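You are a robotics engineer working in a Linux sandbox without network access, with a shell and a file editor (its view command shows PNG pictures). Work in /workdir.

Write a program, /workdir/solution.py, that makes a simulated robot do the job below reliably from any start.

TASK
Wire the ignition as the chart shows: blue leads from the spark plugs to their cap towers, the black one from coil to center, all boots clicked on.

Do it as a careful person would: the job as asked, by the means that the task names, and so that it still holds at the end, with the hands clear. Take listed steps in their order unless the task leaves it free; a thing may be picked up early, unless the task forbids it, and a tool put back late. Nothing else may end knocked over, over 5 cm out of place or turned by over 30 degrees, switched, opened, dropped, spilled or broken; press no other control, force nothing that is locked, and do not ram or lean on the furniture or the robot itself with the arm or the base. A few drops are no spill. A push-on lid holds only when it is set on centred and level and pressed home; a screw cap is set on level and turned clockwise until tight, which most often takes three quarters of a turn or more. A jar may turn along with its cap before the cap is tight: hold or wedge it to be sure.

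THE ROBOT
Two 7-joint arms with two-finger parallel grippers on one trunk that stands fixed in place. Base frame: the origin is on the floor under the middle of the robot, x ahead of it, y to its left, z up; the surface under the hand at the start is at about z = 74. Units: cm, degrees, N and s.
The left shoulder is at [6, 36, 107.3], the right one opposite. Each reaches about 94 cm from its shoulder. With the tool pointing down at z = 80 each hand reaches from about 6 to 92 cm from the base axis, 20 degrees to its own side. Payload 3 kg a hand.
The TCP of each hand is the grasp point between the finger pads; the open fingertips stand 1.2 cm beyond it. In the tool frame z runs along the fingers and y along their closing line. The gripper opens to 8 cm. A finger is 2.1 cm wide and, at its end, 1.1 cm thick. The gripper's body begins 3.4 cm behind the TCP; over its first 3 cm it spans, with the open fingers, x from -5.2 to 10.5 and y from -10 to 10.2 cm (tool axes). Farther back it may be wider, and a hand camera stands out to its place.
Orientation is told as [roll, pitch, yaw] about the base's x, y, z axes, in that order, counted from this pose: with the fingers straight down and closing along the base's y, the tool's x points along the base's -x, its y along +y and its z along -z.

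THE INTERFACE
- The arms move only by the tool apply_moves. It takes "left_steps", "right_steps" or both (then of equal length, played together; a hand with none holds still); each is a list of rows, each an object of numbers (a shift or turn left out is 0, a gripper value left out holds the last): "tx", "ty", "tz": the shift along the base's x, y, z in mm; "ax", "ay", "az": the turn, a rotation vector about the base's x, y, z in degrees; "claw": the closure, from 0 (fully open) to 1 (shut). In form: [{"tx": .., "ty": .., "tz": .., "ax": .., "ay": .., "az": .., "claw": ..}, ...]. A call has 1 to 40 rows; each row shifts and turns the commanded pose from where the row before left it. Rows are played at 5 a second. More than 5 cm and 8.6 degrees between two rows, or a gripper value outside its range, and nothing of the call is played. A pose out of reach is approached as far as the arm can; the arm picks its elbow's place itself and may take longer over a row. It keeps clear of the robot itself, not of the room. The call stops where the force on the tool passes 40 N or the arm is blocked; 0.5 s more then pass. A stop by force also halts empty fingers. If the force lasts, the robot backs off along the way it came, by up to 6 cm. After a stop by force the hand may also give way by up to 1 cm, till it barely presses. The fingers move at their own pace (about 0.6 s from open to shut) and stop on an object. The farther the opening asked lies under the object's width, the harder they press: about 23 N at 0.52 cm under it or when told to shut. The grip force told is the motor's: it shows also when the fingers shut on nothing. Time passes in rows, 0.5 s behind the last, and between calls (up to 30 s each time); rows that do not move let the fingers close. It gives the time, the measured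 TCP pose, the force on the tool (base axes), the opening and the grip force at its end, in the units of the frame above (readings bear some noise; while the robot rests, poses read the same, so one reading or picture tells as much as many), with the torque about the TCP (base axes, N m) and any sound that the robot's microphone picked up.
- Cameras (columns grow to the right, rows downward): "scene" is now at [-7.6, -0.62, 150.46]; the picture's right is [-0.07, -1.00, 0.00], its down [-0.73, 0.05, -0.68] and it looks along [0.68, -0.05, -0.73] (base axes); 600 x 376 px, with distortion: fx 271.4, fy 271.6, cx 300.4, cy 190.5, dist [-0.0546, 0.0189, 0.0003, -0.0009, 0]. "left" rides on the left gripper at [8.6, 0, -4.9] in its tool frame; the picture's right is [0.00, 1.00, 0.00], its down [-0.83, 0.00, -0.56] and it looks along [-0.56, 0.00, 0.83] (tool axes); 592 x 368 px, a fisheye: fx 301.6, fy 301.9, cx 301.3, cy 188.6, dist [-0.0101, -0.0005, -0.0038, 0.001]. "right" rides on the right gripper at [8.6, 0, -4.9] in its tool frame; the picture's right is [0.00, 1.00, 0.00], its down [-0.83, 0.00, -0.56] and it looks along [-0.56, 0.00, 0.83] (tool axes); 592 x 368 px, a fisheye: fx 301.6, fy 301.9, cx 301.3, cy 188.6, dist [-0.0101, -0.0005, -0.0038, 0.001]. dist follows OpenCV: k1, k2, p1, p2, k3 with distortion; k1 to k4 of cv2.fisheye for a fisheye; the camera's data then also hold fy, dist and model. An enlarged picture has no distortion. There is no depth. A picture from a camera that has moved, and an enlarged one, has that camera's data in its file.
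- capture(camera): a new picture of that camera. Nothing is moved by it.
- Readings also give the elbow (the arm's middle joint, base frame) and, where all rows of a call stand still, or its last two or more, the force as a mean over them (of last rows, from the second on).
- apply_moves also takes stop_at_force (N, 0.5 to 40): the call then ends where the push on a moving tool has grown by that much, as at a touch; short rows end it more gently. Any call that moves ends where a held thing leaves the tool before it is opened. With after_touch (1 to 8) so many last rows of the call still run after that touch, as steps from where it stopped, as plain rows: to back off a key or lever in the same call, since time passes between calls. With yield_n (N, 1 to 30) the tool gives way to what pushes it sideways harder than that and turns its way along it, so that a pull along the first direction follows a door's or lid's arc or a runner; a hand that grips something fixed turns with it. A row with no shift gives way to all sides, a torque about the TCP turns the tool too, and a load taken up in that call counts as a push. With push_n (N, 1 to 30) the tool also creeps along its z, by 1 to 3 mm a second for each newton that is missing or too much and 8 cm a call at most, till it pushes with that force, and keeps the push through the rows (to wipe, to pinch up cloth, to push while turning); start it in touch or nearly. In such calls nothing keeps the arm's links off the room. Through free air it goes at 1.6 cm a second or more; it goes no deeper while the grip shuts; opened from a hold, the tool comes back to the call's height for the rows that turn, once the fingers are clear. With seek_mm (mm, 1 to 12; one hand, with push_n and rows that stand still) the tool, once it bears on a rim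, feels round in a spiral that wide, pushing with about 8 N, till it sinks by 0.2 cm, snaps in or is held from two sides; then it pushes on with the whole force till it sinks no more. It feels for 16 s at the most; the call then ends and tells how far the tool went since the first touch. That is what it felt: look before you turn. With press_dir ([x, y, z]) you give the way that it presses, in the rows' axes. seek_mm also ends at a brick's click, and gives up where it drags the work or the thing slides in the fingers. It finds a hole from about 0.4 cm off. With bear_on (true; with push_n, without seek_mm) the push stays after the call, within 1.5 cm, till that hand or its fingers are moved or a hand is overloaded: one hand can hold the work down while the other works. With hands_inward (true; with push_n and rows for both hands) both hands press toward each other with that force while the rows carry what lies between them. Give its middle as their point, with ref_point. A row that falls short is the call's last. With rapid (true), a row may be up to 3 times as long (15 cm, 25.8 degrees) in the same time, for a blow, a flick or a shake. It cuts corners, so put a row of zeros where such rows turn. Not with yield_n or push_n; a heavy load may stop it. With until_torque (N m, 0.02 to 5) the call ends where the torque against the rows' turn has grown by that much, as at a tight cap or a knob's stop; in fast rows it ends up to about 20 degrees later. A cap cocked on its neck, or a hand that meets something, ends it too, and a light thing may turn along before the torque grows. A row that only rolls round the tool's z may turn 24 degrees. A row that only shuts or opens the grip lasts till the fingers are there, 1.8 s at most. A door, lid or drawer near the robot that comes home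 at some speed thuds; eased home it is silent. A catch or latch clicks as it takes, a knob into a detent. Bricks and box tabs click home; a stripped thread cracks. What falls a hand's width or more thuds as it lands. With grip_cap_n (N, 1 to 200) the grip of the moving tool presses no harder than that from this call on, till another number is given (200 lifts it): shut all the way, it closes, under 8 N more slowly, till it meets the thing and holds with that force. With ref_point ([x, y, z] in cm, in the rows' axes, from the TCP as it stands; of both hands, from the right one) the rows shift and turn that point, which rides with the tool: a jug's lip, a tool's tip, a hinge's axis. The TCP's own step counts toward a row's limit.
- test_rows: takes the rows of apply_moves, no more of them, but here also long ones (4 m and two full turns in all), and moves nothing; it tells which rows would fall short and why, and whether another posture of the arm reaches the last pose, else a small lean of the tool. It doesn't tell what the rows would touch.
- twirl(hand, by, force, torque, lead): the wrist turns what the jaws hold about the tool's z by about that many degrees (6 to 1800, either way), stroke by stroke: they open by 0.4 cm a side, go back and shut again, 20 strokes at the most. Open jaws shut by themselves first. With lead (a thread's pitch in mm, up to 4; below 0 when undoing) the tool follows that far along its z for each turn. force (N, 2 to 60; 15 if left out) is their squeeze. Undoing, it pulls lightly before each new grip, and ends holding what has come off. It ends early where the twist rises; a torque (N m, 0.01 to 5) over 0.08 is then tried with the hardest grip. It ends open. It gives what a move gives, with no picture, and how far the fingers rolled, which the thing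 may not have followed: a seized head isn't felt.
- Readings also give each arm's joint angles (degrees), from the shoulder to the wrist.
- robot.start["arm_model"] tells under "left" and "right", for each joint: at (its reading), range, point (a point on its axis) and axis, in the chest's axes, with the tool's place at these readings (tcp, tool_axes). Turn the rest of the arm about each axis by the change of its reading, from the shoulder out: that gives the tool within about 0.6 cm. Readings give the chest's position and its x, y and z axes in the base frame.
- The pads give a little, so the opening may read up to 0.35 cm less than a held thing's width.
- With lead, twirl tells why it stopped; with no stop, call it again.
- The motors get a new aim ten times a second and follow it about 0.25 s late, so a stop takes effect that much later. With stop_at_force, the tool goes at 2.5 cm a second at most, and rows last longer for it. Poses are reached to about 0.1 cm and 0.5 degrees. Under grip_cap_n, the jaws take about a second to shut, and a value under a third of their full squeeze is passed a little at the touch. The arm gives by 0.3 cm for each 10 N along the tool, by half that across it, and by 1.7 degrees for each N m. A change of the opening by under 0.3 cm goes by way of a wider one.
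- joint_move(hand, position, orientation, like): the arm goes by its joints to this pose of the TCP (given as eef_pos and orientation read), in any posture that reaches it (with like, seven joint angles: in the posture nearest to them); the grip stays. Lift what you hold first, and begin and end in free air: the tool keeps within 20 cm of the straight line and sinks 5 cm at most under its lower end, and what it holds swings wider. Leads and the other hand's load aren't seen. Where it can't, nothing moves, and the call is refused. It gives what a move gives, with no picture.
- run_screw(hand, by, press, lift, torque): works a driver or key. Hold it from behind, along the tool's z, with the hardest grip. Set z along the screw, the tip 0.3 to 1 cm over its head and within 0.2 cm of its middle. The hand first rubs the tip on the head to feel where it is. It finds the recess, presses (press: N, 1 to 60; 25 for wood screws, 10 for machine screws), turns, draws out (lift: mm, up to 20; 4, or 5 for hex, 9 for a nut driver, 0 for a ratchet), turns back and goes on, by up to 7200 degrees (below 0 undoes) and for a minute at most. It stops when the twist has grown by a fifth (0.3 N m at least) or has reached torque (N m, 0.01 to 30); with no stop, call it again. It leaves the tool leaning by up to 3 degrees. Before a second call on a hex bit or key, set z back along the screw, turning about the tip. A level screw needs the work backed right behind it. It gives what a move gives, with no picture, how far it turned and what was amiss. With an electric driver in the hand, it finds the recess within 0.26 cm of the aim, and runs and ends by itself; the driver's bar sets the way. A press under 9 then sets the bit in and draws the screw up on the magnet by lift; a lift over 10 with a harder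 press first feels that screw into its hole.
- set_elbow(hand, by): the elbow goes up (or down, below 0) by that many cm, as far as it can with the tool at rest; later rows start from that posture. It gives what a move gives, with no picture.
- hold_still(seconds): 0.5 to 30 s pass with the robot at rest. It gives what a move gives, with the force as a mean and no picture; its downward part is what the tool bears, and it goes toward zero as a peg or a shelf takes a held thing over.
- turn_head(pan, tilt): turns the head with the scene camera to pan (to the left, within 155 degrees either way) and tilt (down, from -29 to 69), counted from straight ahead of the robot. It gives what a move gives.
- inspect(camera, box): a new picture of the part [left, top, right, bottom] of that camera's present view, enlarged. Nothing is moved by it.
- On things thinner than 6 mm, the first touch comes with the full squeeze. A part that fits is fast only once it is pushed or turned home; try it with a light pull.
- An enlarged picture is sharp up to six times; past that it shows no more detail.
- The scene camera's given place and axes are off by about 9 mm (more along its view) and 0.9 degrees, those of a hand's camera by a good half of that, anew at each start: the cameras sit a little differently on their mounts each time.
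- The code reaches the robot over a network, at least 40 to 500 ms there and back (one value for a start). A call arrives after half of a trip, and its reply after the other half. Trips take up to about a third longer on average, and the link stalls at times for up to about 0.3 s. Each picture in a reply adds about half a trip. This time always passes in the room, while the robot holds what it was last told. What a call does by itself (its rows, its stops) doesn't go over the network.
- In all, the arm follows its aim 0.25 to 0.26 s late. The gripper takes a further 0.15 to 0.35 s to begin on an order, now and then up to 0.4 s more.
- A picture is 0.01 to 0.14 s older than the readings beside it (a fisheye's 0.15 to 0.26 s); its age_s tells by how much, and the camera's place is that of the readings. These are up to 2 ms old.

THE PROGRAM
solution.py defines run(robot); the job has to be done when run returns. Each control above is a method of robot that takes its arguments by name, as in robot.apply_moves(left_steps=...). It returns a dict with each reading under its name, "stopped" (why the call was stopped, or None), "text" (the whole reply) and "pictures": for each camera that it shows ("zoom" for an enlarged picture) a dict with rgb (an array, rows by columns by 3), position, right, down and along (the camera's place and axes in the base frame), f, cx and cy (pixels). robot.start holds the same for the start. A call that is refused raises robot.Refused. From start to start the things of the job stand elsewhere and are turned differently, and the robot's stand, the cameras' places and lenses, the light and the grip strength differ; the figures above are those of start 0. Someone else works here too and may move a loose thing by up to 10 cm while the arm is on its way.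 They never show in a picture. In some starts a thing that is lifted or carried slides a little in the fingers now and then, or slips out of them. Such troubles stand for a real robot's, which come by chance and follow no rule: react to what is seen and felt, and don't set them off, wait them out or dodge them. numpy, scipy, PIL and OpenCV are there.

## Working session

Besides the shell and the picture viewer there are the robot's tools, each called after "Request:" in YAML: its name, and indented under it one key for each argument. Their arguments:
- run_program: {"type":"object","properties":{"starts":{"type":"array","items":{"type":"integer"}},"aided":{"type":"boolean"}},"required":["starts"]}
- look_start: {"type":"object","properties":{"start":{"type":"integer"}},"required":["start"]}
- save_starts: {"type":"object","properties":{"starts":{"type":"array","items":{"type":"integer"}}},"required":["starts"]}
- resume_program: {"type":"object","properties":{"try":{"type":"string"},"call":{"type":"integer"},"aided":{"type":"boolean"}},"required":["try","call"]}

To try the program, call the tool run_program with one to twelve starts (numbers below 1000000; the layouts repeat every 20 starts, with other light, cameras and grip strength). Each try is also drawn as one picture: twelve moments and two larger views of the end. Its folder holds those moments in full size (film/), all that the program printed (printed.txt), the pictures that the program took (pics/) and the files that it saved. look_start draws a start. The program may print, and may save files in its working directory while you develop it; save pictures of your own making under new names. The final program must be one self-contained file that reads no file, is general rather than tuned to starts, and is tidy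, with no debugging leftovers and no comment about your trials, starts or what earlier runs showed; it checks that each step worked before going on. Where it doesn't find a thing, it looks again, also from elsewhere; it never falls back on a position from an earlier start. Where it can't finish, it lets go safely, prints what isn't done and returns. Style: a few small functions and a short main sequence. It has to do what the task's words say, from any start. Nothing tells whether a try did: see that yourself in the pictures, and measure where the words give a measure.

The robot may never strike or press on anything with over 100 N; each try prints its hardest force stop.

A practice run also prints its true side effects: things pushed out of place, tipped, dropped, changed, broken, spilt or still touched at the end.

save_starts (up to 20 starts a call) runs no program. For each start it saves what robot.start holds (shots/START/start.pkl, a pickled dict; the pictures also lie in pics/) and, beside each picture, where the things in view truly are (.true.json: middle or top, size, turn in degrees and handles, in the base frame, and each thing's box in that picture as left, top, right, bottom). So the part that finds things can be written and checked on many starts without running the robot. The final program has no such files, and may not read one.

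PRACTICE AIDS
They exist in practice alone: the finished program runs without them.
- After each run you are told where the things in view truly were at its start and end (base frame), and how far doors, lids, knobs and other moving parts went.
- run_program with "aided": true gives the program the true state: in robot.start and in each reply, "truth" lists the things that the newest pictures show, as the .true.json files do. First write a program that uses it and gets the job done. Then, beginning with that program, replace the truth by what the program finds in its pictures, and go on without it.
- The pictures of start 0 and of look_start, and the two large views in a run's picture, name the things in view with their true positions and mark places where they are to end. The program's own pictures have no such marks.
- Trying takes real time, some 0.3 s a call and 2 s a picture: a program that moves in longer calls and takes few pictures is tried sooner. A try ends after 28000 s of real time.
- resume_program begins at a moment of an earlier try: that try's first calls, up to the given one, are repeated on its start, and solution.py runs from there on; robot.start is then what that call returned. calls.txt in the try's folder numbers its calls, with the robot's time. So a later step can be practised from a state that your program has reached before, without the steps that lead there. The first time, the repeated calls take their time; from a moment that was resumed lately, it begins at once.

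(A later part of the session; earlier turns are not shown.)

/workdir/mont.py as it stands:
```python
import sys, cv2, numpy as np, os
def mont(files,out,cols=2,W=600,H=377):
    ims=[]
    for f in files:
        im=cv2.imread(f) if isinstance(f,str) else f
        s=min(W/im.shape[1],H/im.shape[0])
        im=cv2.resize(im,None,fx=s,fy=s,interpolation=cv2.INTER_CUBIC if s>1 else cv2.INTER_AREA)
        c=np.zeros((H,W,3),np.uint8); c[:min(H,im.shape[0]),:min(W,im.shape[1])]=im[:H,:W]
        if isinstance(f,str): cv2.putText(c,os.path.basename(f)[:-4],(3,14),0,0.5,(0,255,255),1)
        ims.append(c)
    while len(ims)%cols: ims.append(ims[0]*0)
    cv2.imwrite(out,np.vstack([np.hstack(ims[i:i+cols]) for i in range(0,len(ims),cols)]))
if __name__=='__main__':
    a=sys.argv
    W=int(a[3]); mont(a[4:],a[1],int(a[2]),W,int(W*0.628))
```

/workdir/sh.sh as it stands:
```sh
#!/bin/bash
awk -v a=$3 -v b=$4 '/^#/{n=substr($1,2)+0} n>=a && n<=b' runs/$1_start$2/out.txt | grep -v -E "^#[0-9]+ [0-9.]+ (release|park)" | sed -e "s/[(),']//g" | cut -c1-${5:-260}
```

Request:
run_program:
  starts: [4001,4102,4203,4304,4405,4507,4608,4709,4811,4914,5018,5120]

```text
start 4001: the program ran to its end; ended at 849 s after 560 calls; force stops 0; side effects: none; picture: runs/035_start4001/film.png
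truly, at the start (base frame, cm): blue spark lead middle [64.0, 16.5, 75.6]; blue lead boot middle [80.4, 16.5, 76.3], turned 180.0 degrees; blue lead boot middle [47.6, 16.5, 76.3], turned 0.0 degrees; blue spark lead middle [64.0, 21.3, 75.6]; blue lead boot middle [80.4, 21.3, 76.3], turned 180.0 degrees; blue lead boot middle [47.6, 21.3, 76.3], turned 0.0 degrees; blue spark lead middle [64.0, 26.1, 75.6]; blue lead boot middle [80.4, 26.1, 76.3], turned 180.0 degrees; blue lead boot middle [47.6, 26.1, 76.3], turned 0.0 degrees; blue spark lead middle [64.0, 30.9, 75.6]; blue lead boot middle [80.4, 30.9, 76.3], turned 180.0 degrees; blue lead boot middle [47.6, 30.9, 76.3], turned 0.0 degrees; blue spark lead middle [64.0, -33.8, 75.6]; blue lead boot middle [80.4, -33.8, 76.3], turned 180.0 degrees; blue lead boot middle [47.6, -33.8, 76.3], turned 0.0 degrees; blue spark lead middle [64.0, -38.6, 75.6]
truly, at the end (base frame, cm): blue spark lead middle [63.5, -9.1, 84.0]; blue lead boot middle [56.1, 1.6, 81.9], turned -28.0 degrees; blue lead boot middle [69.3, -10.6, 87.1], turned -104.0 degrees; blue spark lead middle [63.3, -0.5, 83.7]; blue lead boot middle [69.4, 0.6, 87.1], turned 105.0 degrees; blue lead boot middle [56.0, -11.6, 81.9], turned 33.0 degrees; blue spark lead middle [69.1, -17.1, 85.0]; blue lead boot middle [56.1, -16.4, 81.9], turned 8.0 degrees; blue lead boot middle [74.0, -8.1, 87.1], turned -78.0 degrees; blue spark lead middle [67.7, 3.5, 83.6]; blue lead boot middle [73.9, -1.9, 87.1], turned 89.0 degrees; blue lead boot middle [56.1, -2.5, 81.9], turned 22.0 degrees; blue spark lead middle [62.7, -14.3, 84.4]; blue lead boot middle [65.0, -8.1, 87.1], turned -103.0 degrees; blue lead boot middle [56.0, -7.5, 81.9], turned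 -22.0 degrees; blue spark lead middle [65.5, 7.7, 84.7]
All seven leads are clicked on.

start 4102: the program ran to its end; ended at 901 s after 566 calls; force stops 0; side effects: none; picture: runs/035_start4102/film.png
truly, at the start (base frame, cm): blue spark lead middle [64.0, 16.5, 75.6]; blue lead boot middle [80.4, 16.5, 76.3], turned 180.0 degrees; blue lead boot middle [47.6, 16.5, 76.3], turned 0.0 degrees; blue spark lead middle [64.0, 21.3, 75.6]; blue lead boot middle [80.4, 21.3, 76.3], turned 180.0 degrees; blue lead boot middle [47.6, 21.3, 76.3], turned 0.0 degrees; blue spark lead middle [64.0, 26.1, 75.6]; blue lead boot middle [80.4, 26.1, 76.3], turned 180.0 degrees; blue lead boot middle [47.6, 26.1, 76.3], turned 0.0 degrees; blue spark lead middle [64.0, 30.9, 75.6]; blue lead boot middle [80.4, 30.9, 76.3], turned 180.0 degrees; blue lead boot middle [47.6, 30.9, 76.3], turned 0.0 degrees; blue spark lead middle [64.0, -33.8, 75.6]; blue lead boot middle [80.4, -33.8, 76.3], turned 180.0 degrees; blue lead boot middle [47.6, -33.8, 76.3], turned 0.0 degrees; blue spark lead middle [64.0, -38.6, 75.6]
truly, at the end (base frame, cm): blue spark lead middle [63.9, -8.7, 85.2]; blue lead boot middle [56.1, 1.6, 81.9], turned -25.0 degrees; blue lead boot middle [69.3, -10.6, 87.1], turned -106.0 degrees; blue spark lead middle [63.4, -0.3, 83.5]; blue lead boot middle [69.4, 0.6, 87.1], turned 105.0 degrees; blue lead boot middle [56.0, -11.5, 81.9], turned 35.0 degrees; blue spark lead middle [69.3, -16.8, 85.1]; blue lead boot middle [56.1, -16.4, 81.9], turned 7.0 degrees; blue lead boot middle [73.9, -8.1, 87.1], turned -80.0 degrees; blue spark lead middle [67.2, 3.7, 83.5]; blue lead boot middle [73.7, -1.9, 87.1], turned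 100.0 degrees; blue lead boot middle [56.1, -2.4, 81.9], turned 23.0 degrees; blue spark lead middle [62.7, -14.2, 84.4]; blue lead boot middle [65.0, -8.1, 87.1], turned -104.0 degrees; blue lead boot middle [56.1, -7.6, 81.9], turned -23.0 degrees; blue spark lead middle [64.6, 7.7, 86.5]
All seven leads are clicked on.

start 4203: the program ran to its end; ended at 1107 s after 728 calls; force stops 0; side effects: none; picture: runs/035_start4203/film.png
truly, at the start (base frame, cm): blue spark lead middle [64.0, 16.5, 75.6]; blue lead boot middle [80.4, 16.5, 76.3], turned 180.0 degrees; blue lead boot middle [47.6, 16.5, 76.3], turned 0.0 degrees; blue spark lead middle [64.0, 21.3, 75.6]; blue lead boot middle [80.4, 21.3, 76.3], turned 180.0 degrees; blue lead boot middle [47.6, 21.3, 76.3], turned 0.0 degrees; blue spark lead middle [64.0, 26.1, 75.6]; blue lead boot middle [80.4, 26.1, 76.3], turned 180.0 degrees; blue lead boot middle [47.6, 26.1, 76.3], turned 0.0 degrees; blue spark lead middle [64.0, 30.9, 75.6]; blue lead boot middle [80.4, 30.9, 76.3], turned 180.0 degrees; blue lead boot middle [47.6, 30.9, 76.3], turned 0.0 degrees; blue spark lead middle [64.0, -33.8, 75.6]; blue lead boot middle [80.4, -33.8, 76.3], turned 180.0 degrees; blue lead boot middle [47.6, -33.8, 76.3], turned 0.0 degrees; blue spark lead middle [64.0, -38.6, 75.6]
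truly, at the end (base frame, cm): blue spark lead middle [63.4, -0.5, 83.8]; blue lead boot middle [69.3, 0.6, 87.1], turned 105.0 degrees; blue lead boot middle [56.0, -11.6, 82.0], turned 31.0 degrees; blue spark lead middle [69.1, -17.1, 85.1]; blue lead boot middle [56.1, -16.4, 81.9], turned 8.0 degrees; blue lead boot middle [73.9, -8.1, 87.1], turned -79.0 degrees; blue spark lead middle [67.3, 3.6, 83.5]; blue lead boot middle [73.8, -1.9, 87.2], turned 100.0 degrees; blue lead boot middle [56.1, -2.5, 81.9], turned 22.0 degrees; blue spark lead middle [54.0, 5.0, 76.4]; blue lead boot middle [65.4, 0.3, 76.0], turned -175.0 degrees; blue lead boot middle [56.8, 15.8, 75.3], turned -145.0 degrees; blue spark lead middle [65.4, 7.6, 84.4]; blue lead boot middle [56.1, 6.7, 81.9], turned 21.0 degrees; blue lead boot middle [65.0, -1.9, 87.1], turned 105.0 degrees; blue spark lead middle [63.3, -8.8, 85.3]
lead 3: the right hand lost its boot
lead 3: the left hand lost its boot
lead 2: there is no room to take that boot
lead 1: there is no room to take that boot
lead 4: there is no room to take that boot
lead 4: there is no room to take that boot
lead 4: there is no room to take that boot
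lead 4: no blue cable lies in the open
lead 4: there is no room to take that boot
lead 4: there is no room to take that boot
lead 4: no blue cable lies in the open
lead 4: there is no room to take that boot
lead 4: there is no room to take that boot
lead 4: no blue cable lies in the open
lead 4: there is no room to take that boot
lead 4: there is no room to take that boot
lead 4: no blue cable lies in the open
lead 4: there is no room to take that boot
lead 4: there is no room to take that boot
lead 4: no blue cable lies in the open
lead 4: there is no room to take that boot
lead 4: there is no room to take that boot
lead 4: no blue cable lies in the open
lead 4: there is no room to take that boot
Stopped: lead 4 cannot be fitted
Not done: lead 4, coil lead, the last check

start 4304: the program ran to its end; ended at 1107 s after 615 calls; force stops 0; side effects: none; picture: runs/035_start4304/film.png
truly, at the start (base frame, cm): blue spark lead middle [64.0, 16.5, 75.6]; blue lead boot middle [80.4, 16.5, 76.3], turned 180.0 degrees; blue lead boot middle [47.6, 16.5, 76.3], turned 0.0 degrees; blue spark lead middle [64.0, 21.3, 75.6]; blue lead boot middle [80.4, 21.3, 76.3], turned 180.0 degrees; blue lead boot middle [47.6, 21.3, 76.3], turned 0.0 degrees; blue spark lead middle [64.0, 26.1, 75.6]; blue lead boot middle [80.4, 26.1, 76.3], turned 180.0 degrees; blue lead boot middle [47.6, 26.1, 76.3], turned 0.0 degrees; blue spark lead middle [64.0, 30.9, 75.6]; blue lead boot middle [80.4, 30.9, 76.3], turned 180.0 degrees; blue lead boot middle [47.6, 30.9, 76.3], turned 0.0 degrees; blue spark lead middle [64.0, -33.8, 75.6]; blue lead boot middle [80.4, -33.8, 76.3], turned 180.0 degrees; blue lead boot middle [47.6, -33.8, 76.3], turned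 0.0 degrees; blue spark lead middle [64.0, -38.6, 75.6]
truly, at the end (base frame, cm): blue spark lead middle [63.4, -8.8, 84.0]; blue lead boot middle [56.1, 1.6, 81.9], turned -23.0 degrees; blue lead boot middle [69.3, -10.6, 87.1], turned -105.0 degrees; blue spark lead middle [63.3, -0.4, 83.6]; blue lead boot middle [69.3, 0.6, 87.1], turned 105.0 degrees; blue lead boot middle [56.1, -11.5, 81.9], turned 36.0 degrees; blue spark lead middle [69.1, -17.1, 85.0]; blue lead boot middle [56.1, -16.4, 81.9], turned 9.0 degrees; blue lead boot middle [73.9, -8.1, 87.1], turned -79.0 degrees; blue spark lead middle [67.6, 3.4, 82.9]; blue lead boot middle [56.1, -2.5, 81.9], turned 22.0 degrees; blue lead boot middle [73.8, -1.9, 87.1], turned 97.0 degrees; blue spark lead middle [62.6, -14.2, 84.4]; blue lead boot middle [65.0, -8.1, 87.1], turned -104.0 degrees; blue lead boot middle [56.0, -7.6, 81.9], turned -23.0 degrees; blue spark lead middle [63.1, 7.6, 86.2]
lead 3: the left hand lost its boot
lead 3: the left hand needs a better grip
All seven leads are clicked on.

start 4405: the program ran to its end; ended at 891 s after 558 calls; force stops 0; side effects: none; picture: runs/035_start4405/film.png
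truly, at the start (base frame, cm): blue spark lead middle [64.0, 16.5, 75.6]; blue lead boot middle [80.4, 16.5, 76.3], turned 180.0 degrees; blue lead boot middle [47.6, 16.5, 76.3], turned 0.0 degrees; blue spark lead middle [64.0, 21.3, 75.6]; blue lead boot middle [80.4, 21.3, 76.3], turned 180.0 degrees; blue lead boot middle [47.6, 21.3, 76.3], turned 0.0 degrees; blue spark lead middle [64.0, 26.1, 75.6]; blue lead boot middle [80.4, 26.1, 76.3], turned 180.0 degrees; blue lead boot middle [47.6, 26.1, 76.3], turned 0.0 degrees; blue spark lead middle [64.0, 30.9, 75.6]; blue lead boot middle [80.4, 30.9, 76.3], turned 180.0 degrees; blue lead boot middle [47.6, 30.9, 76.3], turned 0.0 degrees; blue spark lead middle [64.0, -33.8, 75.6]; blue lead boot middle [80.4, -33.8, 76.3], turned 180.0 degrees; blue lead boot middle [47.6, -33.8, 76.3], turned 0.0 degrees; blue spark lead middle [64.0, -38.6, 75.6]
truly, at the end (base frame, cm): blue spark lead middle [63.5, -9.1, 84.0]; blue lead boot middle [56.1, 1.6, 81.9], turned -27.0 degrees; blue lead boot middle [69.3, -10.6, 87.1], turned -106.0 degrees; blue spark lead middle [63.3, -0.3, 83.5]; blue lead boot middle [69.3, 0.6, 87.1], turned 105.0 degrees; blue lead boot middle [56.1, -11.5, 81.9], turned 36.0 degrees; blue spark lead middle [69.0, -17.1, 85.0]; blue lead boot middle [56.1, -16.4, 81.9], turned 8.0 degrees; blue lead boot middle [73.9, -8.1, 87.1], turned -81.0 degrees; blue spark lead middle [67.4, 3.5, 83.4]; blue lead boot middle [73.8, -1.9, 87.1], turned 97.0 degrees; blue lead boot middle [56.1, -2.5, 81.9], turned 21.0 degrees; blue spark lead middle [62.7, -14.1, 84.4]; blue lead boot middle [65.0, -8.1, 87.1], turned -104.0 degrees; blue lead boot middle [56.1, -7.5, 81.9], turned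 -23.0 degrees; blue spark lead middle [62.8, 7.5, 86.5]
All seven leads are clicked on.

start 4507: the program ran to its end; ended at 983 s after 565 calls; force stops 0; side effects: none; picture: runs/035_start4507/film.png
truly, at the start (base frame, cm): blue spark lead middle [64.0, 16.5, 75.6]; blue lead boot middle [80.4, 16.5, 76.3], turned 180.0 degrees; blue lead boot middle [47.6, 16.5, 76.3], turned 0.0 degrees; blue spark lead middle [64.0, 21.3, 75.6]; blue lead boot middle [80.4, 21.3, 76.3], turned 180.0 degrees; blue lead boot middle [47.6, 21.3, 76.3], turned 0.0 degrees; blue spark lead middle [64.0, 26.1, 75.6]; blue lead boot middle [80.4, 26.1, 76.3], turned 180.0 degrees; blue lead boot middle [47.6, 26.1, 76.3], turned 0.0 degrees; blue spark lead middle [64.0, 30.9, 75.6]; blue lead boot middle [80.4, 30.9, 76.3], turned 180.0 degrees; blue lead boot middle [47.6, 30.9, 76.3], turned 0.0 degrees; blue spark lead middle [64.0, -33.8, 75.6]; blue lead boot middle [80.4, -33.8, 76.3], turned 180.0 degrees; blue lead boot middle [47.6, -33.8, 76.3], turned 0.0 degrees; blue spark lead middle [64.0, -38.6, 75.6]
truly, at the end (base frame, cm): blue spark lead middle [63.5, -9.0, 84.0]; blue lead boot middle [56.1, 1.6, 81.9], turned -24.0 degrees; blue lead boot middle [69.3, -10.6, 87.1], turned -105.0 degrees; blue spark lead middle [63.3, -0.4, 83.6]; blue lead boot middle [69.3, 0.6, 87.1], turned 105.0 degrees; blue lead boot middle [56.0, -11.6, 81.9], turned 32.0 degrees; blue spark lead middle [69.1, -17.1, 85.0]; blue lead boot middle [56.1, -16.4, 81.9], turned 9.0 degrees; blue lead boot middle [73.9, -8.1, 87.1], turned -80.0 degrees; blue spark lead middle [67.5, 3.6, 83.0]; blue lead boot middle [73.8, -1.9, 87.1], turned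 96.0 degrees; blue lead boot middle [56.1, -2.4, 81.9], turned 24.0 degrees; blue spark lead middle [61.5, -13.1, 84.9]; blue lead boot middle [65.0, -8.1, 87.1], turned -104.0 degrees; blue lead boot middle [56.1, -7.5, 81.9], turned -19.0 degrees; blue spark lead middle [64.5, 8.0, 86.4]
All seven leads are clicked on.

start 4608: the program ran to its end; ended at 1084 s after 558 calls; force stops 0; side effects: none; picture: runs/035_start4608/film.png
truly, at the start (base frame, cm): blue spark lead middle [64.0, 16.5, 75.6]; blue lead boot middle [80.4, 16.5, 76.3], turned 180.0 degrees; blue lead boot middle [47.6, 16.5, 76.3], turned 0.0 degrees; blue spark lead middle [64.0, 21.3, 75.6]; blue lead boot middle [80.4, 21.3, 76.3], turned 180.0 degrees; blue lead boot middle [47.6, 21.3, 76.3], turned 0.0 degrees; blue spark lead middle [64.0, 26.1, 75.6]; blue lead boot middle [80.4, 26.1, 76.3], turned 180.0 degrees; blue lead boot middle [47.6, 26.1, 76.3], turned 0.0 degrees; blue spark lead middle [64.0, 30.9, 75.6]; blue lead boot middle [80.4, 30.9, 76.3], turned 180.0 degrees; blue lead boot middle [47.6, 30.9, 76.3], turned 0.0 degrees; blue spark lead middle [64.0, -33.8, 75.6]; blue lead boot middle [80.4, -33.8, 76.3], turned 180.0 degrees; blue lead boot middle [47.6, -33.8, 76.3], turned 0.0 degrees; blue spark lead middle [64.0, -38.6, 75.6]
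truly, at the end (base frame, cm): blue spark lead middle [63.7, -8.8, 85.1]; blue lead boot middle [56.1, 1.6, 81.9], turned -24.0 degrees; blue lead boot middle [69.3, -10.6, 87.1], turned -106.0 degrees; blue spark lead middle [63.9, -0.2, 84.0]; blue lead boot middle [69.3, 0.6, 87.1], turned 105.0 degrees; blue lead boot middle [56.1, -11.5, 81.9], turned 34.0 degrees; blue spark lead middle [69.0, -17.0, 85.0]; blue lead boot middle [56.1, -16.4, 81.9], turned 10.0 degrees; blue lead boot middle [73.9, -8.1, 87.1], turned -81.0 degrees; blue spark lead middle [67.2, 3.7, 83.7]; blue lead boot middle [73.7, -1.9, 87.1], turned 100.0 degrees; blue lead boot middle [56.1, -2.5, 81.9], turned 21.0 degrees; blue spark lead middle [62.3, -14.1, 84.5]; blue lead boot middle [65.0, -8.1, 87.1], turned -105.0 degrees; blue lead boot middle [56.0, -7.6, 81.9], turned -24.0 degrees; blue spark lead middle [65.4, 7.8, 85.2]
All seven leads are clicked on.

start 4709: the program ran to its end; ended at 866 s after 565 calls; force stops 0; side effects: none; picture: runs/035_start4709/film.png
truly, at the start (base frame, cm): blue spark lead middle [64.0, 16.5, 75.6]; blue lead boot middle [80.4, 16.5, 76.3], turned 180.0 degrees; blue lead boot middle [47.6, 16.5, 76.3], turned 0.0 degrees; blue spark lead middle [64.0, 21.3, 75.6]; blue lead boot middle [80.4, 21.3, 76.3], turned 180.0 degrees; blue lead boot middle [47.6, 21.3, 76.3], turned 0.0 degrees; blue spark lead middle [64.0, 26.1, 75.6]; blue lead boot middle [80.4, 26.1, 76.3], turned 180.0 degrees; blue lead boot middle [47.6, 26.1, 76.3], turned 0.0 degrees; blue spark lead middle [64.0, 30.9, 75.6]; blue lead boot middle [80.4, 30.9, 76.3], turned 180.0 degrees; blue lead boot middle [47.6, 30.9, 76.3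], turned 0.0 degrees; blue spark lead middle [64.0, -33.8, 75.6]; blue lead boot middle [80.4, -33.8, 76.3], turned 180.0 degrees; blue lead boot middle [47.6, -33.8, 76.3], turned 0.0 degrees; blue spark lead middle [64.0, -38.6, 75.6]
truly, at the end (base frame, cm): blue spark lead middle [63.5, -8.9, 84.0]; blue lead boot middle [56.1, 1.6, 81.9], turned -23.0 degrees; blue lead boot middle [69.3, -10.6, 87.1], turned -104.0 degrees; blue spark lead middle [63.3, -0.4, 83.5]; blue lead boot middle [69.3, 0.6, 87.1], turned 104.0 degrees; blue lead boot middle [56.0, -11.5, 81.9], turned 35.0 degrees; blue spark lead middle [69.2, -16.7, 85.1]; blue lead boot middle [56.1, -16.4, 81.9], turned 9.0 degrees; blue lead boot middle [73.9, -8.1, 87.1], turned -80.0 degrees; blue spark lead middle [67.6, 3.5, 83.7]; blue lead boot middle [73.7, -1.9, 87.1], turned 100.0 degrees; blue lead boot middle [56.1, -2.5, 81.9], turned 20.0 degrees; blue spark lead middle [62.7, -14.3, 84.3]; blue lead boot middle [65.0, -8.1, 87.1], turned -105.0 degrees; blue lead boot middle [56.0, -7.5, 81.9], turned -24.0 degrees; blue spark lead middle [65.5, 7.7, 84.9]
All seven leads are clicked on.

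start 4811: the program ran to its end; ended at 974 s after 565 calls; force stops 0; side effects: none; picture: runs/035_start4811/film.png
truly, at the start (base frame, cm): blue spark lead middle [64.0, 16.5, 75.6]; blue lead boot middle [80.4, 16.5, 76.3], turned -180.0 degrees; blue lead boot middle [47.6, 16.5, 76.3], turned 0.0 degrees; blue spark lead middle [64.0, 21.3, 75.6]; blue lead boot middle [80.4, 21.3, 76.3], turned -180.0 degrees; blue lead boot middle [47.6, 21.3, 76.3], turned 0.0 degrees; blue spark lead middle [64.0, 26.1, 75.6]; blue lead boot middle [80.4, 26.1, 76.3], turned -180.0 degrees; blue lead boot middle [47.6, 26.1, 76.3], turned 0.0 degrees; blue spark lead middle [64.0, 30.9, 75.6]; blue lead boot middle [80.4, 30.9, 76.3], turned -180.0 degrees; blue lead boot middle [47.6, 30.9, 76.3], turned 0.0 degrees; blue spark lead middle [64.0, -33.8, 75.6]; blue lead boot middle [80.4, -33.8, 76.3], turned -180.0 degrees; blue lead boot middle [47.6, -33.8, 76.3], turned 0.0 degrees; blue spark lead middle [64.0, -38.6, 75.6]
truly, at the end (base frame, cm): blue spark lead middle [63.5, -9.0, 84.0]; blue lead boot middle [56.1, 1.6, 81.9], turned -25.0 degrees; blue lead boot middle [69.4, -10.6, 87.1], turned -104.0 degrees; blue spark lead middle [63.4, -0.5, 83.6]; blue lead boot middle [69.3, 0.6, 87.1], turned 105.0 degrees; blue lead boot middle [56.0, -11.5, 81.9], turned 35.0 degrees; blue spark lead middle [69.2, -17.1, 85.0]; blue lead boot middle [56.1, -16.4, 81.9], turned 8.0 degrees; blue lead boot middle [74.0, -8.1, 87.1], turned -79.0 degrees; blue spark lead middle [67.3, 3.6, 83.7]; blue lead boot middle [73.7, -1.9, 87.1], turned 101.0 degrees; blue lead boot middle [56.1, -2.5, 81.9], turned 20.0 degrees; blue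 spark lead middle [61.5, -13.0, 84.9]; blue lead boot middle [65.0, -8.1, 87.1], turned -105.0 degrees; blue lead boot middle [56.1, -7.5, 81.9], turned -20.0 degrees; blue spark lead middle [62.7, 7.4, 86.2]
All seven leads are clicked on.

start 4914: the program ran to its end; ended at 1061 s after 565 calls; force stops 0; side effects: none; picture: runs/035_start4914/film.png
truly, at the start (base frame, cm): blue spark lead middle [64.0, 16.5, 75.6]; blue lead boot middle [80.4, 16.5, 76.3], turned 180.0 degrees; blue lead boot middle [47.6, 16.5, 76.3], turned 0.0 degrees; blue spark lead middle [64.0, 21.3, 75.6]; blue lead boot middle [80.4, 21.3, 76.3], turned 180.0 degrees; blue lead boot middle [47.6, 21.3, 76.3], turned 0.0 degrees; blue spark lead middle [64.0, 26.1, 75.6]; blue lead boot middle [80.4, 26.1, 76.3], turned 180.0 degrees; blue lead boot middle [47.6, 26.1, 76.3], turned 0.0 degrees; blue spark lead middle [64.0, 30.9, 75.6]; blue lead boot middle [80.4, 30.9, 76.3], turned 180.0 degrees; blue lead boot middle [47.6, 30.9, 76.3], turned 0.0 degrees; blue spark lead middle [64.0, -33.8, 75.6]; blue lead boot middle [80.4, -33.8, 76.3], turned 180.0 degrees; blue lead boot middle [47.6, -33.8, 76.3], turned 0.0 degrees; blue spark lead middle [64.0, -38.6, 75.6]
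truly, at the end (base frame, cm): blue spark lead middle [63.3, -9.2, 84.1]; blue lead boot middle [56.1, 1.6, 81.9], turned -26.0 degrees; blue lead boot middle [69.3, -10.6, 87.1], turned -105.0 degrees; blue spark lead middle [63.5, -0.3, 83.8]; blue lead boot middle [69.3, 0.6, 87.1], turned 105.0 degrees; blue lead boot middle [56.0, -11.5, 81.9], turned 36.0 degrees; blue spark lead middle [69.1, -16.8, 85.2]; blue lead boot middle [56.1, -16.4, 81.9], turned 8.0 degrees; blue lead boot middle [73.9, -8.1, 87.1], turned -80.0 degrees; blue spark lead middle [67.5, 3.6, 83.7]; blue lead boot middle [73.8, -1.9, 87.1], turned 94.0 degrees; blue lead boot middle [56.1, -2.5, 81.9], turned 22.0 degrees; blue spark lead middle [61.8, -13.6, 84.7]; blue lead boot middle [65.0, -8.1, 87.1], turned -104.0 degrees; blue lead boot middle [56.1, -7.5, 81.9], turned -21.0 degrees; blue spark lead middle [64.9, 7.9, 86.1]
All seven leads are clicked on.

start 5018: the program ran to its end; ended at 1058 s after 558 calls; force stops 0; side effects: none; picture: runs/035_start5018/film.png
truly, at the start (base frame, cm): blue spark lead middle [64.0, 16.5, 75.6]; blue lead boot middle [80.4, 16.5, 76.3], turned 180.0 degrees; blue lead boot middle [47.6, 16.5, 76.3], turned 0.0 degrees; blue spark lead middle [64.0, 21.3, 75.6]; blue lead boot middle [80.4, 21.3, 76.3], turned 180.0 degrees; blue lead boot middle [47.6, 21.3, 76.3], turned 0.0 degrees; blue spark lead middle [64.0, 26.1, 75.6]; blue lead boot middle [80.4, 26.1, 76.3], turned 180.0 degrees; blue lead boot middle [47.6, 26.1, 76.3], turned 0.0 degrees; blue spark lead middle [64.0, 30.9, 75.6]; blue lead boot middle [80.4, 30.9, 76.3], turned 180.0 degrees; blue lead boot middle [47.6, 30.9, 76.3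], turned 0.0 degrees; blue spark lead middle [64.0, -33.8, 75.6]; blue lead boot middle [80.4, -33.8, 76.3], turned 180.0 degrees; blue lead boot middle [47.6, -33.8, 76.3], turned 0.0 degrees; blue spark lead middle [64.0, -38.6, 75.6]
truly, at the end (base frame, cm): blue spark lead middle [63.4, -9.2, 84.0]; blue lead boot middle [56.1, 1.6, 81.9], turned -25.0 degrees; blue lead boot middle [69.3, -10.6, 87.1], turned -104.0 degrees; blue spark lead middle [63.7, -0.5, 84.1]; blue lead boot middle [69.3, 0.6, 87.1], turned 105.0 degrees; blue lead boot middle [56.0, -11.5, 81.9], turned 33.0 degrees; blue spark lead middle [69.1, -17.1, 85.0]; blue lead boot middle [56.1, -16.4, 81.9], turned 9.0 degrees; blue lead boot middle [73.9, -8.1, 87.1], turned -80.0 degrees; blue spark lead middle [67.2, 3.6, 83.9]; blue lead boot middle [73.7, -1.9, 87.1], turned 100.0 degrees; blue lead boot middle [56.1, -2.5, 81.9], turned 20.0 degrees; blue spark lead middle [62.7, -14.1, 84.4]; blue lead boot middle [65.0, -8.1, 87.1], turned -105.0 degrees; blue lead boot middle [56.1, -7.5, 81.9], turned -22.0 degrees; blue spark lead middle [65.4, 7.8, 85.2]
All seven leads are clicked on.

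start 5120: the program ran to its end; ended at 918 s after 566 calls; force stops 0; side effects: none; picture: runs/035_start5120/film.png
truly, at the start (base frame, cm): blue spark lead middle [64.0, 16.5, 75.6]; blue lead boot middle [80.4, 16.5, 76.3], turned 180.0 degrees; blue lead boot middle [47.6, 16.5, 76.3], turned 0.0 degrees; blue spark lead middle [64.0, 21.3, 75.6]; blue lead boot middle [80.4, 21.3, 76.3], turned 180.0 degrees; blue lead boot middle [47.6, 21.3, 76.3], turned 0.0 degrees; blue spark lead middle [64.0, 26.1, 75.6]; blue lead boot middle [80.4, 26.1, 76.3], turned 180.0 degrees; blue lead boot middle [47.6, 26.1, 76.3], turned 0.0 degrees; blue spark lead middle [64.0, 30.9, 75.6]; blue lead boot middle [80.4, 30.9, 76.3], turned 180.0 degrees; blue lead boot middle [47.6, 30.9, 76.3], turned 0.0 degrees; blue spark lead middle [64.0, -33.8, 75.6]; blue lead boot middle [80.4, -33.8, 76.3], turned 180.0 degrees; blue lead boot middle [47.6, -33.8, 76.3], turned 0.0 degrees; blue spark lead middle [64.0, -38.6, 75.6]
truly, at the end (base frame, cm): blue spark lead middle [63.5, -9.2, 83.9]; blue lead boot middle [56.1, 1.7, 81.9], turned -22.0 degrees; blue lead boot middle [69.4, -10.6, 87.1], turned -103.0 degrees; blue spark lead middle [63.3, -0.2, 83.5]; blue lead boot middle [69.3, 0.6, 87.1], turned 105.0 degrees; blue lead boot middle [56.0, -11.5, 81.9], turned 36.0 degrees; blue spark lead middle [69.1, -17.1, 85.0]; blue lead boot middle [56.1, -16.4, 81.9], turned 8.0 degrees; blue lead boot middle [73.9, -8.1, 87.1], turned -80.0 degrees; blue spark lead middle [67.4, 3.6, 83.2]; blue lead boot middle [73.8, -1.9, 87.1], turned 97.0 degrees; blue lead boot middle [56.1, -2.5, 81.9], turned 22.0 degrees; blue spark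 lead middle [61.8, -13.7, 84.7]; blue lead boot middle [65.0, -8.1, 87.1], turned -105.0 degrees; blue lead boot middle [56.1, -7.5, 81.9], turned -21.0 degrees; blue spark lead middle [65.1, 7.8, 85.8]
All seven leads are clicked on.
```

```bash
cd /workdir && cmp main.py solution.py && echo same; cat runs/035_start4203/printed.txt | head -8; sed -n 55,125p runs/035_start4203/calls.txt | tr '\n' ';'; ls runs/035_start4203/pics | grep png | sed -n 20,70p | tr '\n' ' '
```

```text
same
lead 3: the right hand lost its boot
lead 3: the left hand lost its boot
lead 2: there is no room to take that boot
lead 1: there is no room to take that boot
lead 4: there is no room to take that boot
lead 4: there is no room to take that boot
lead 4: there is no room to take that boot
lead 4: no blue cable lies in the open
55 68.7 s inspect;56 69.7 s apply_moves;57 73.1 s apply_moves;58 74.2 s joint_move;59 77.7 s hold_still;60 78.0 s capture;61 78.3 s inspect;62 80.4 s hold_still;63 80.7 s capture;64 81.0 s inspect;65 82.4 s hold_still;66 82.6 s capture;67 83.0 s inspect;68 84.7 s apply_moves;69 86.9 s apply_moves;70 88.1 s hold_still;71 88.3 s capture;72 88.7 s inspect;73 93.2 s apply_moves;74 94.5 s apply_moves;75 95.8 s hold_still;76 96.0 s capture;77 96.4 s inspect;78 97.9 s apply_moves;79 99.8 s apply_moves;80 101.3 s apply_moves;81 103.3 s apply_moves;82 110.6 s apply_moves;83 111.9 s apply_moves;84 118.5 s apply_moves;85 119.7 s hold_still;86 119.9 s capture;87 120.3 s inspect;88 121.7 s hold_still;89 122.0 s capture;90 122.3 s inspect;91 129.6 s apply_moves;92 130.5 s apply_moves;93 132.3 s apply_moves;94 134.0 s apply_moves;95 138.3 s apply_moves;96 139.6 s hold_still;97 139.8 s capture;98 140.2 s inspect;99 142.7 s hold_still;100 143.0 s capture;101 143.3 s inspect;102 146.6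 s apply_moves;103 147.6 s apply_moves;104 149.4 s apply_moves;105 154.0 s apply_moves;106 155.1 s joint_move;107 157.8 s apply_moves;108 159.3 s apply_moves;109 161.9 s apply_moves;110 162.9 s joint_move;111 164.2 s hold_still;112 164.4 s capture;113 164.8 s inspect;114 166.2 s hold_still;115 166.4 s capture;116 166.8 s inspect;117 167.9 s apply_moves;118 170.2 s apply_moves;119 171.5 s hold_still;120 171.7 s capture;121 172.1 s inspect;122 177.1 s apply_moves;123 178.5 s apply_moves;124 179.7 s hold_still;125 180.0 s capture;059_right.png 060_zoom.png 065_right.png 066_zoom.png 072_scene.png 073_zoom.png 075_scene.png 076_zoom.png 078_scene.png 079_zoom.png 084_left.png 085_zoom.png 090_left.png 091_zoom.png 103_right.png 104_zoom.png 106_scene.png 107_zoom.png 116_left.png 117_zoom.png 119_right.png 120_zoom.png 134_scene.png 135_zoom.png 137_scene.png 138_zoom.png 142_left.png 143_zoom.png 148_left.png 149_zoom.png 160_right.png 161_zoom.png 163_scene.png 164_zoom.png 172_right.png 173_zoom.png 175_left.png 176_zoom.png 181_left.png 182_zoom.png 193_right.png 194_zoom.png 203_scene.png 204_zoom.png 206_scene.png 207_zoom.png 211_left.png 212_zoom.png 217_left.png 218_zoom.png 228_right.png 
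```

View /workdir/runs/035_start4203/film.png

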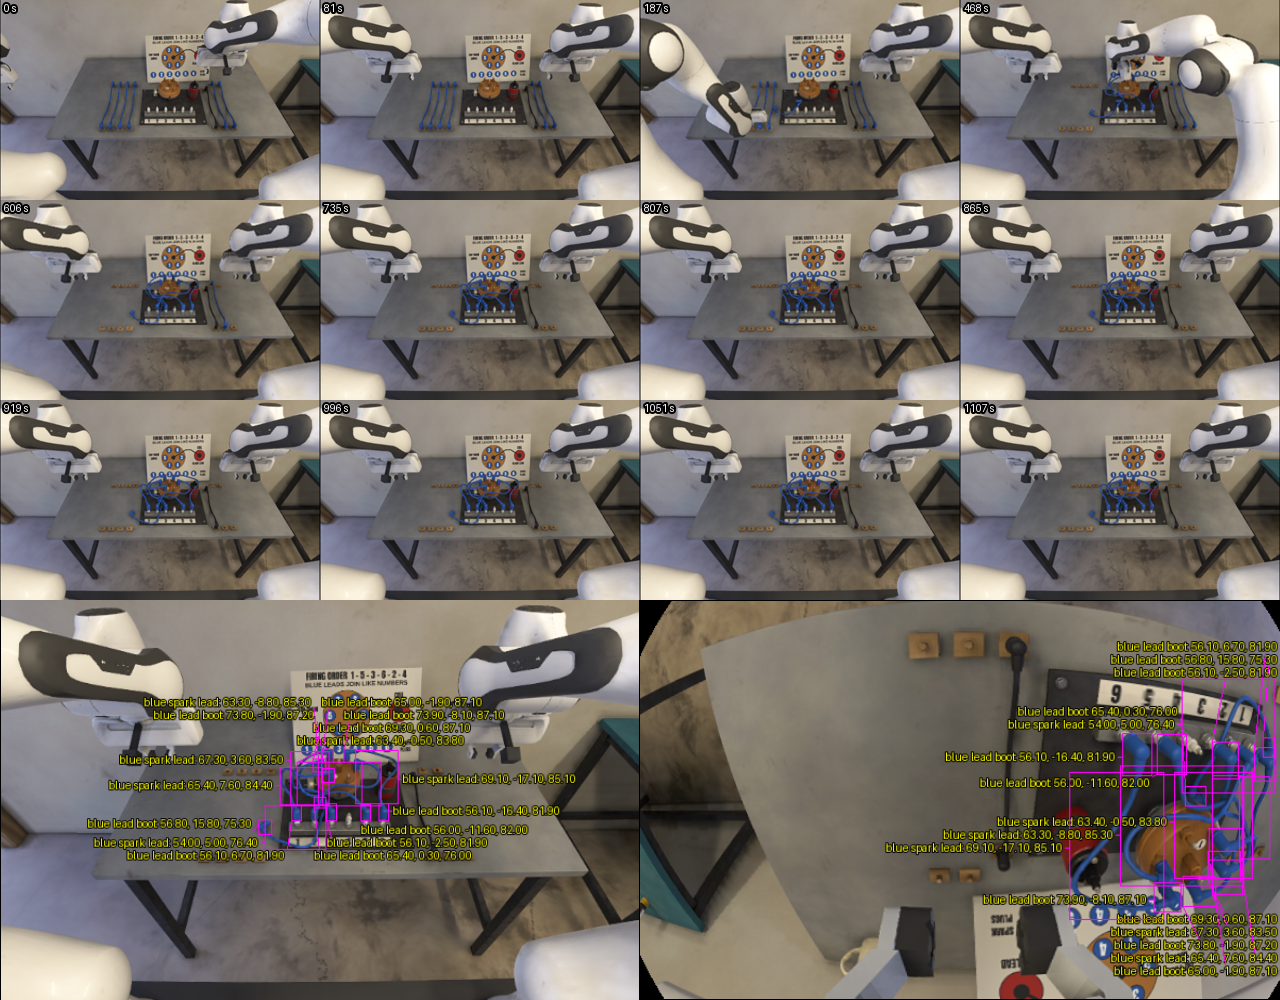

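```bash
cd /workdir && python3 - <<'E'
from mont import mont
p='runs/035_start4203/pics/'
mont([p+n for n in ('104_zoom.png','116_left.png','117_zoom.png','119_right.png','120_zoom.png','135_zoom.png')],'m.jpg',3,640,420)
E
./sh.sh 2>/dev/null | head -0; cat fault.py
```

```text
# ---- dev: own practice drops ----
KINDS = ['lift'] * 9 + ['spread', 'fit1', 'fit2']
wire1, call0 = wire, Proxy.__getattr__
def wire(cell, lead):
    G.setdefault('rng', np.random.default_rng(G['seed'] + SALT)); G['fault'] = G['rng'].choice(KINDS); G['cell'] = cell
    return wire1(cell, lead)
def _getattr(s, name):
    f = call0(s, name)
    if name != 'apply_moves': return f
    def call(**kw):
        who, kind = callers(), G.get('fault'); hs = [h for h in SIDE if h + '_steps' in kw]; n = len(kw[hs[0] + '_steps'])
        hit = n > 5 and kind is not None and {'lift': who == 'hang<catch', 'spread': who == 'spread<catch', 'fit1': who == 'fit' and len(hs) == 2, 'fit2': who == 'fit' and len(hs) == 1}[kind]
        if not hit: return f(**kw)
        G['fault'] = None; k = int(G['rng'].integers(3, n - 1)); h = hs[G['rng'].integers(len(hs))]
        log('FAULT', kind, h, k, n)
        kw = {a: [dict(r) for r in v[:k + 2]] if a.endswith('_steps') else v for a, v in kw.items()}; kw[h + '_steps'][k - 2]['claw'] = .45
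        f(**kw); f(**{h + '_steps': [{}, {}, {}]})
        r = f(**{h + '_steps': [{'claw': 1}, {}]}); r['stopped'] = 'practice drop'
        return r
    return call
Proxy.__getattr__ = _getattr
```

View /workdir/m.jpg

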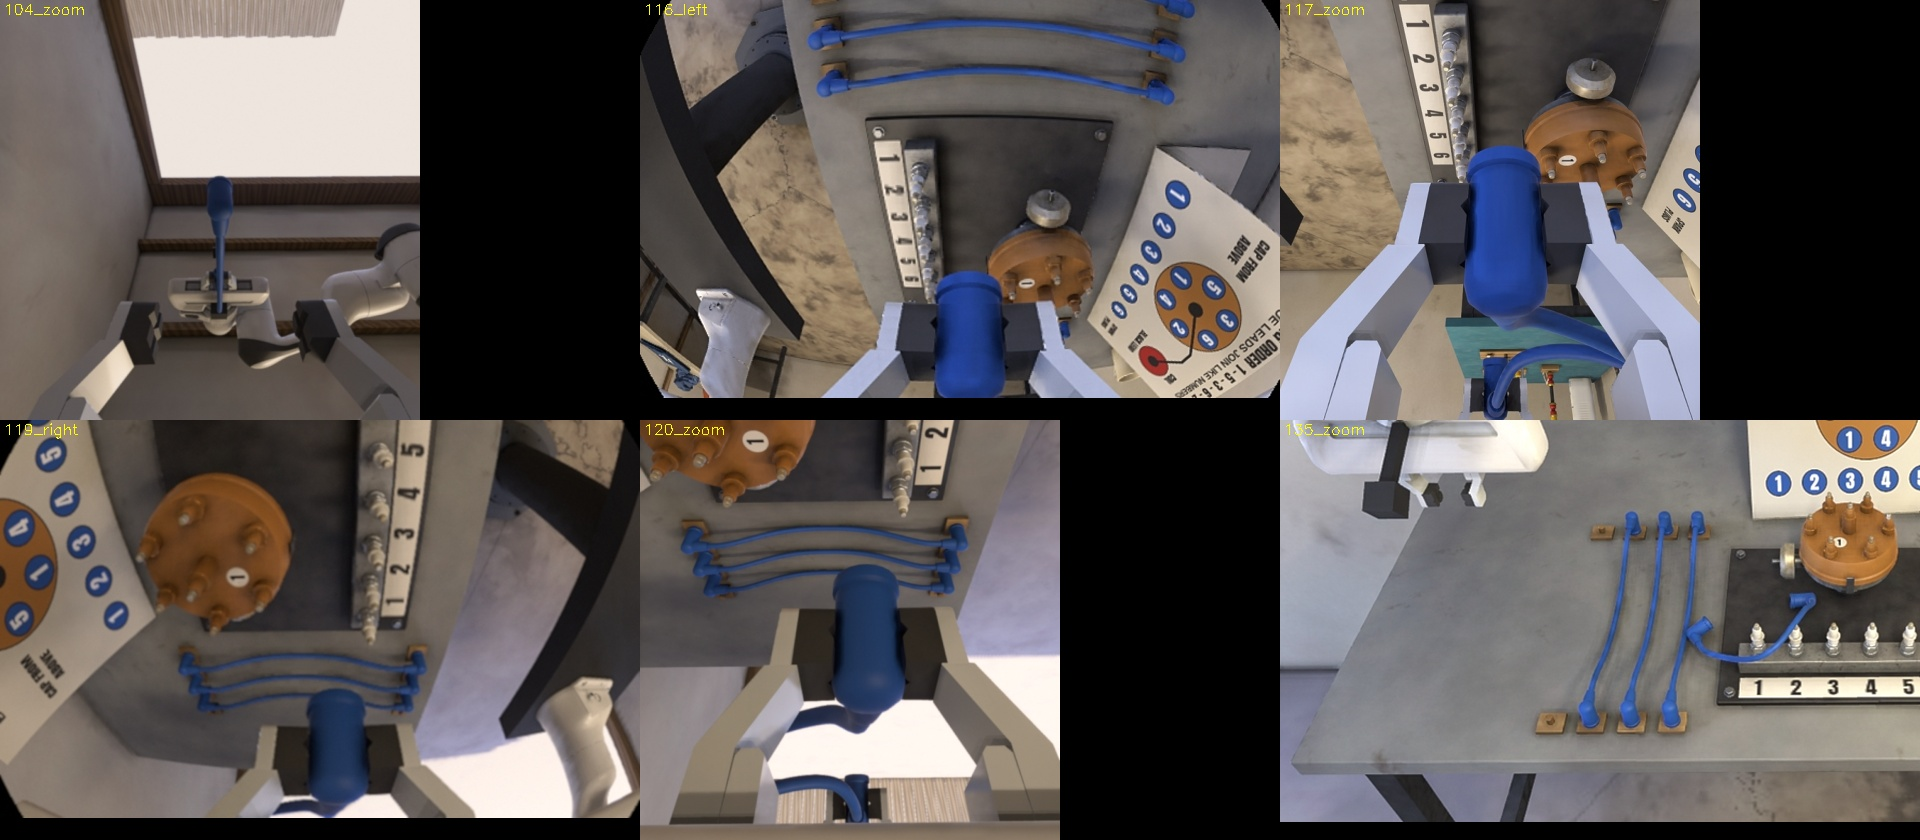

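```bash
cd /workdir && cat sh.sh; for f in runs/02[3-7]_*/out.txt; do grep -B1 "lost its boot" $f | grep -v "^--" | grep -v PRINT | sed "s|^|$(basename $(dirname $f)) |" | cut -c1-330; done | grep -v "practice" | grep -i "stopped\|left the" | head -40
```

```text
#!/bin/bash
awk -v a=$3 -v b=$4 '/^#/{n=substr($1,2)+0} n>=a && n<=b' runs/$1_start$2/out.txt | grep -v -E "^#[0-9]+ [0-9.]+ (release|park)" | sed -e "s/[(),']//g" | cut -c1-${5:-260}
026_start26 #393 717.3 hang<catch ('r', [54.44, -35.02, 97.8], [0, 0, 0], [0, -1, 1], 0.0, 29) heard: thud stopped in row 11 (right hand): the held thing left the tool; the commanded pose is now the measured one
027_start19 #108 147.1 hang<catch ('l', [48.06, 30.92, 107.35], [0, 0, 175], [-1, -1, 0], 0.02, 21) heard: thud, thud, thud stopped in row 15 (left hand): the held thing left the tool; the commanded pose is now the measured one
027_start19 #132 182.9 hang<catch ('l', [50.76, 26.1, 90.08], [0, -2, 0], [-1, 0, 1], 0.0, 21) stopped in row 7 (left hand): the held thing left the tool; the commanded pose is now the measured one
027_start24 #333 516.5 hang<catch ('l', [69.86, 4.32, 116.11], [0, 0, 28], [0, 0, 0], 0.0, 30) stopped in row 15 (left hand): the held thing left the tool; the commanded pose is now the measured one
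```

```bash
cd /workdir && ./sh.sh 027 24 300 345 230; echo; ./sh.sh 027 19 80 135 200 | grep -v FIT; grep -h "lost its\|better grip" runs/028_*/printed.txt runs/031_*/printed.txt runs/035_*/printed.txt
```

```text
#302 452.8 grab<seize<pick l [46.56 21.5 79.48] [0 -7 0] [0 0 0] 2.68 0
#303 454.6 grab<seize<pick l [46.99 21.39 76.47] [0 -7 0] [-1 -1 -1] 2.68 0
#304 455.9 grab<seize<pick l [47.1 21.37 76.48] [0 -7 0] [1 -2 1] 1.74 39
#305 457.8 draw_up<pick l [47.03 21.38 79.5] [0 -7 0] [1 0 -1] 1.74 39
#306 465.1 hang<catch l [58.01 29.98 133.12] [0 -7 -90] [0 0 0] 1.74 40
#308 472.9 catch r [58.03 8.74 104.06] [-178 -79 -91] [0 0 1] 5.6 0
   FIT 311 untwist<catch right score 0.64 [ 57.75  18.36 105.37] [166. -87. -79.] vs guess [-0.63  0.22  0.01] [-2.2  1.2 -0.6]  6.4s
#315 483.1 catch r [57.6 13.96 104.81] [176 -80 -88] [0 0 1] 5.6 0
#316 484.0 grab<catch r [57.61 16.34 104.8] [176 -80 -88] [0 0 0] 5.6 0
#317 485.8 grab<catch r [57.59 18.84 105.41] [176 -80 -88] [0 0 1] 5.6 0
#318 487.6 grab<catch r [57.58 18.85 105.38] [176 -80 -88] [0 0 -1] 1.73 39
#319 491.8 spread<catch l [60.16 18.23 102.11] [0 -7 -90] [0 0 0] 1.74 39 r [59.99 -8.08 102.08] [0 -7 90] [0 0 -1] 1.72 39
   FIT 322 check_grip<catch right score 0.57 [ 59.99  -7.94 102.64] [-0. -1. 89.] vs guess [0.16 0.17 0.09] [-0.3 -1.  -0.3]  1.2s
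   FIT 325 check_grip<catch left score 0.55 [ 60.25  18.3  102.75] [ -1.   1. -90.] vs guess [-0.07  0.08 -0.06] [-0.   0.7 -0.2]  0.7s
FAULT fit1 right 14 19
#326 501.2 fit l [55.22 -12.09 95.61] [0 -7 27] [0 0 1] 1.74 39 r [74.21 -30.98 99.59] [0 -7 135] [0 0 2] 4.4 0
#327 503.2 fit r [74.19 -31.06 99.56] [0 -7 135] [0 0 0] 4.4 0
#328 504.7 fit r [74.22 -31.03 99.62] [0 -7 135] [-1 0 1] 0.03 30
PRINT lead 5: the right hand lost its boot
#333 516.5 hang<catch l [69.86 4.32 116.11] [0 0 28] [0 0 0] 0.0 30 stopped in row 15 left hand: the held thing left the tool; the commanded pose is now the measured one
PRINT lead 5: the left hand lost its boot
#344 528.9 pick l [47.62 16.72 88.97] [0 0 0] [-1 0 0] 2.7 0
   FIT 347 pick left score 0.64 [47.07 16.6  77.04] [-0.  1.  0.]  2.6s

#80 101.5 grab<seize<pick l [47.14 30.76 76.67] [0 -7 1] [1 1 0] 1.75 27
#81 103.5 draw_up<pick l [47.15 30.72 79.7] [0 -7 1] [1 0 0] 1.75 27
FAULT lift left 13 32
#82 107.3 hang<catch l [62.78 31.03 110.08] [0 0 0] [0 -1 0] 4.42 0
#83 108.7 hang<catch l [62.77 31.02 110.04] [0 0 0] [0 1 1] 4.42 0
#84 110.3 hang<catch l [62.77 31.02 110.03] [0 0 0] [0 1 -1] 0.01 20
PRINT lead 3: the left hand lost its boot
#95 122.4 pick l [60.87 31.26 88.93] [0 0 0] [0 0 0] 2.69 0
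#99 132.4 pick l [61.89 31.37 88.98] [-2 -19 -175] [-1 0 0] 2.69 0
#100 134.0 seize<pick l [63.2 31.2 80.01] [-2 -19 -174] [1 0 1] 2.69 0
#104 137.8 grab<seize<pick l [62.41 31.31 78.94] [0 -18 176] [0 0 0] 2.69 0
#105 139.7 grab<seize<pick l [61.64 31.47 76.18] [0 -18 176] [0 0 0] 2.69 0
#106 141.3 grab<seize<pick l [61.64 31.47 76.21] [0 -18 176] [0 -1 0] 1.73 27
#107 143.3 draw_up<pick l [61.66 31.51 79.27] [0 -18 176] [-1 1 0] 1.72 27
#108 147.1 hang<catch l [48.06 30.92 107.35] [0 0 175] [-1 -1 0] 0.02 21 heard: thud thud thud stopped in row 15 left hand: the held thing left the tool; the commanded pose is now the measured one
PRINT lead 3: the left hand lost its boot
#119 165.5 pick l [47.54 26.01 89.06] [0 0 0] [0 -1 1] 2.71 0
#123 170.3 pick l [47.24 26.09 88.94] [0 -6 0] [0 0 0] 2.71 0
#124 171.7 seize<pick l [46.64 26.07 80.71] [0 -7 0] [-1 0 0] 2.71 0
#128 175.4 grab<seize<pick l [46.98 26.06 79.38] [0 -6 0] [0 0 0] 2.71 0
#129 177.3 grab<seize<pick l [47.19 26.06 76.53] [0 -7 0] [0 0 0] 2.71 0
#130 178.7 grab<seize<pick l [47.18 26.06 76.53] [0 -7 0] [1 -1 0] 1.74 27
#131 180.9 draw_up<pick l [47.18 26.07 79.54] [0 -7 0] [1 0 1] 1.74 27
#132 182.9 hang<catch l [50.76 26.1 90.08] [0 -2 0] [-1 0 1] 0.0 21 stopped in row 7 left hand: the held thing left the tool; the commanded pose is now the measured one
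PRINT lead 3: the left hand lost its boot
lead 6: the left hand needs a better grip
lead 2: the left hand lost its boot
lead 2: the right hand needs a better grip
lead 3: the left hand lost its boot
lead 3: the left hand needs a better grip
lead 1: the right hand needs a better grip
lead 2: the left hand lost its boot
lead 2: the left hand needs a better grip
lead 3: the right hand lost its boot
lead 3: the left hand lost its boot
lead 3: the left hand lost its boot
lead 3: the left hand needs a better grip
```

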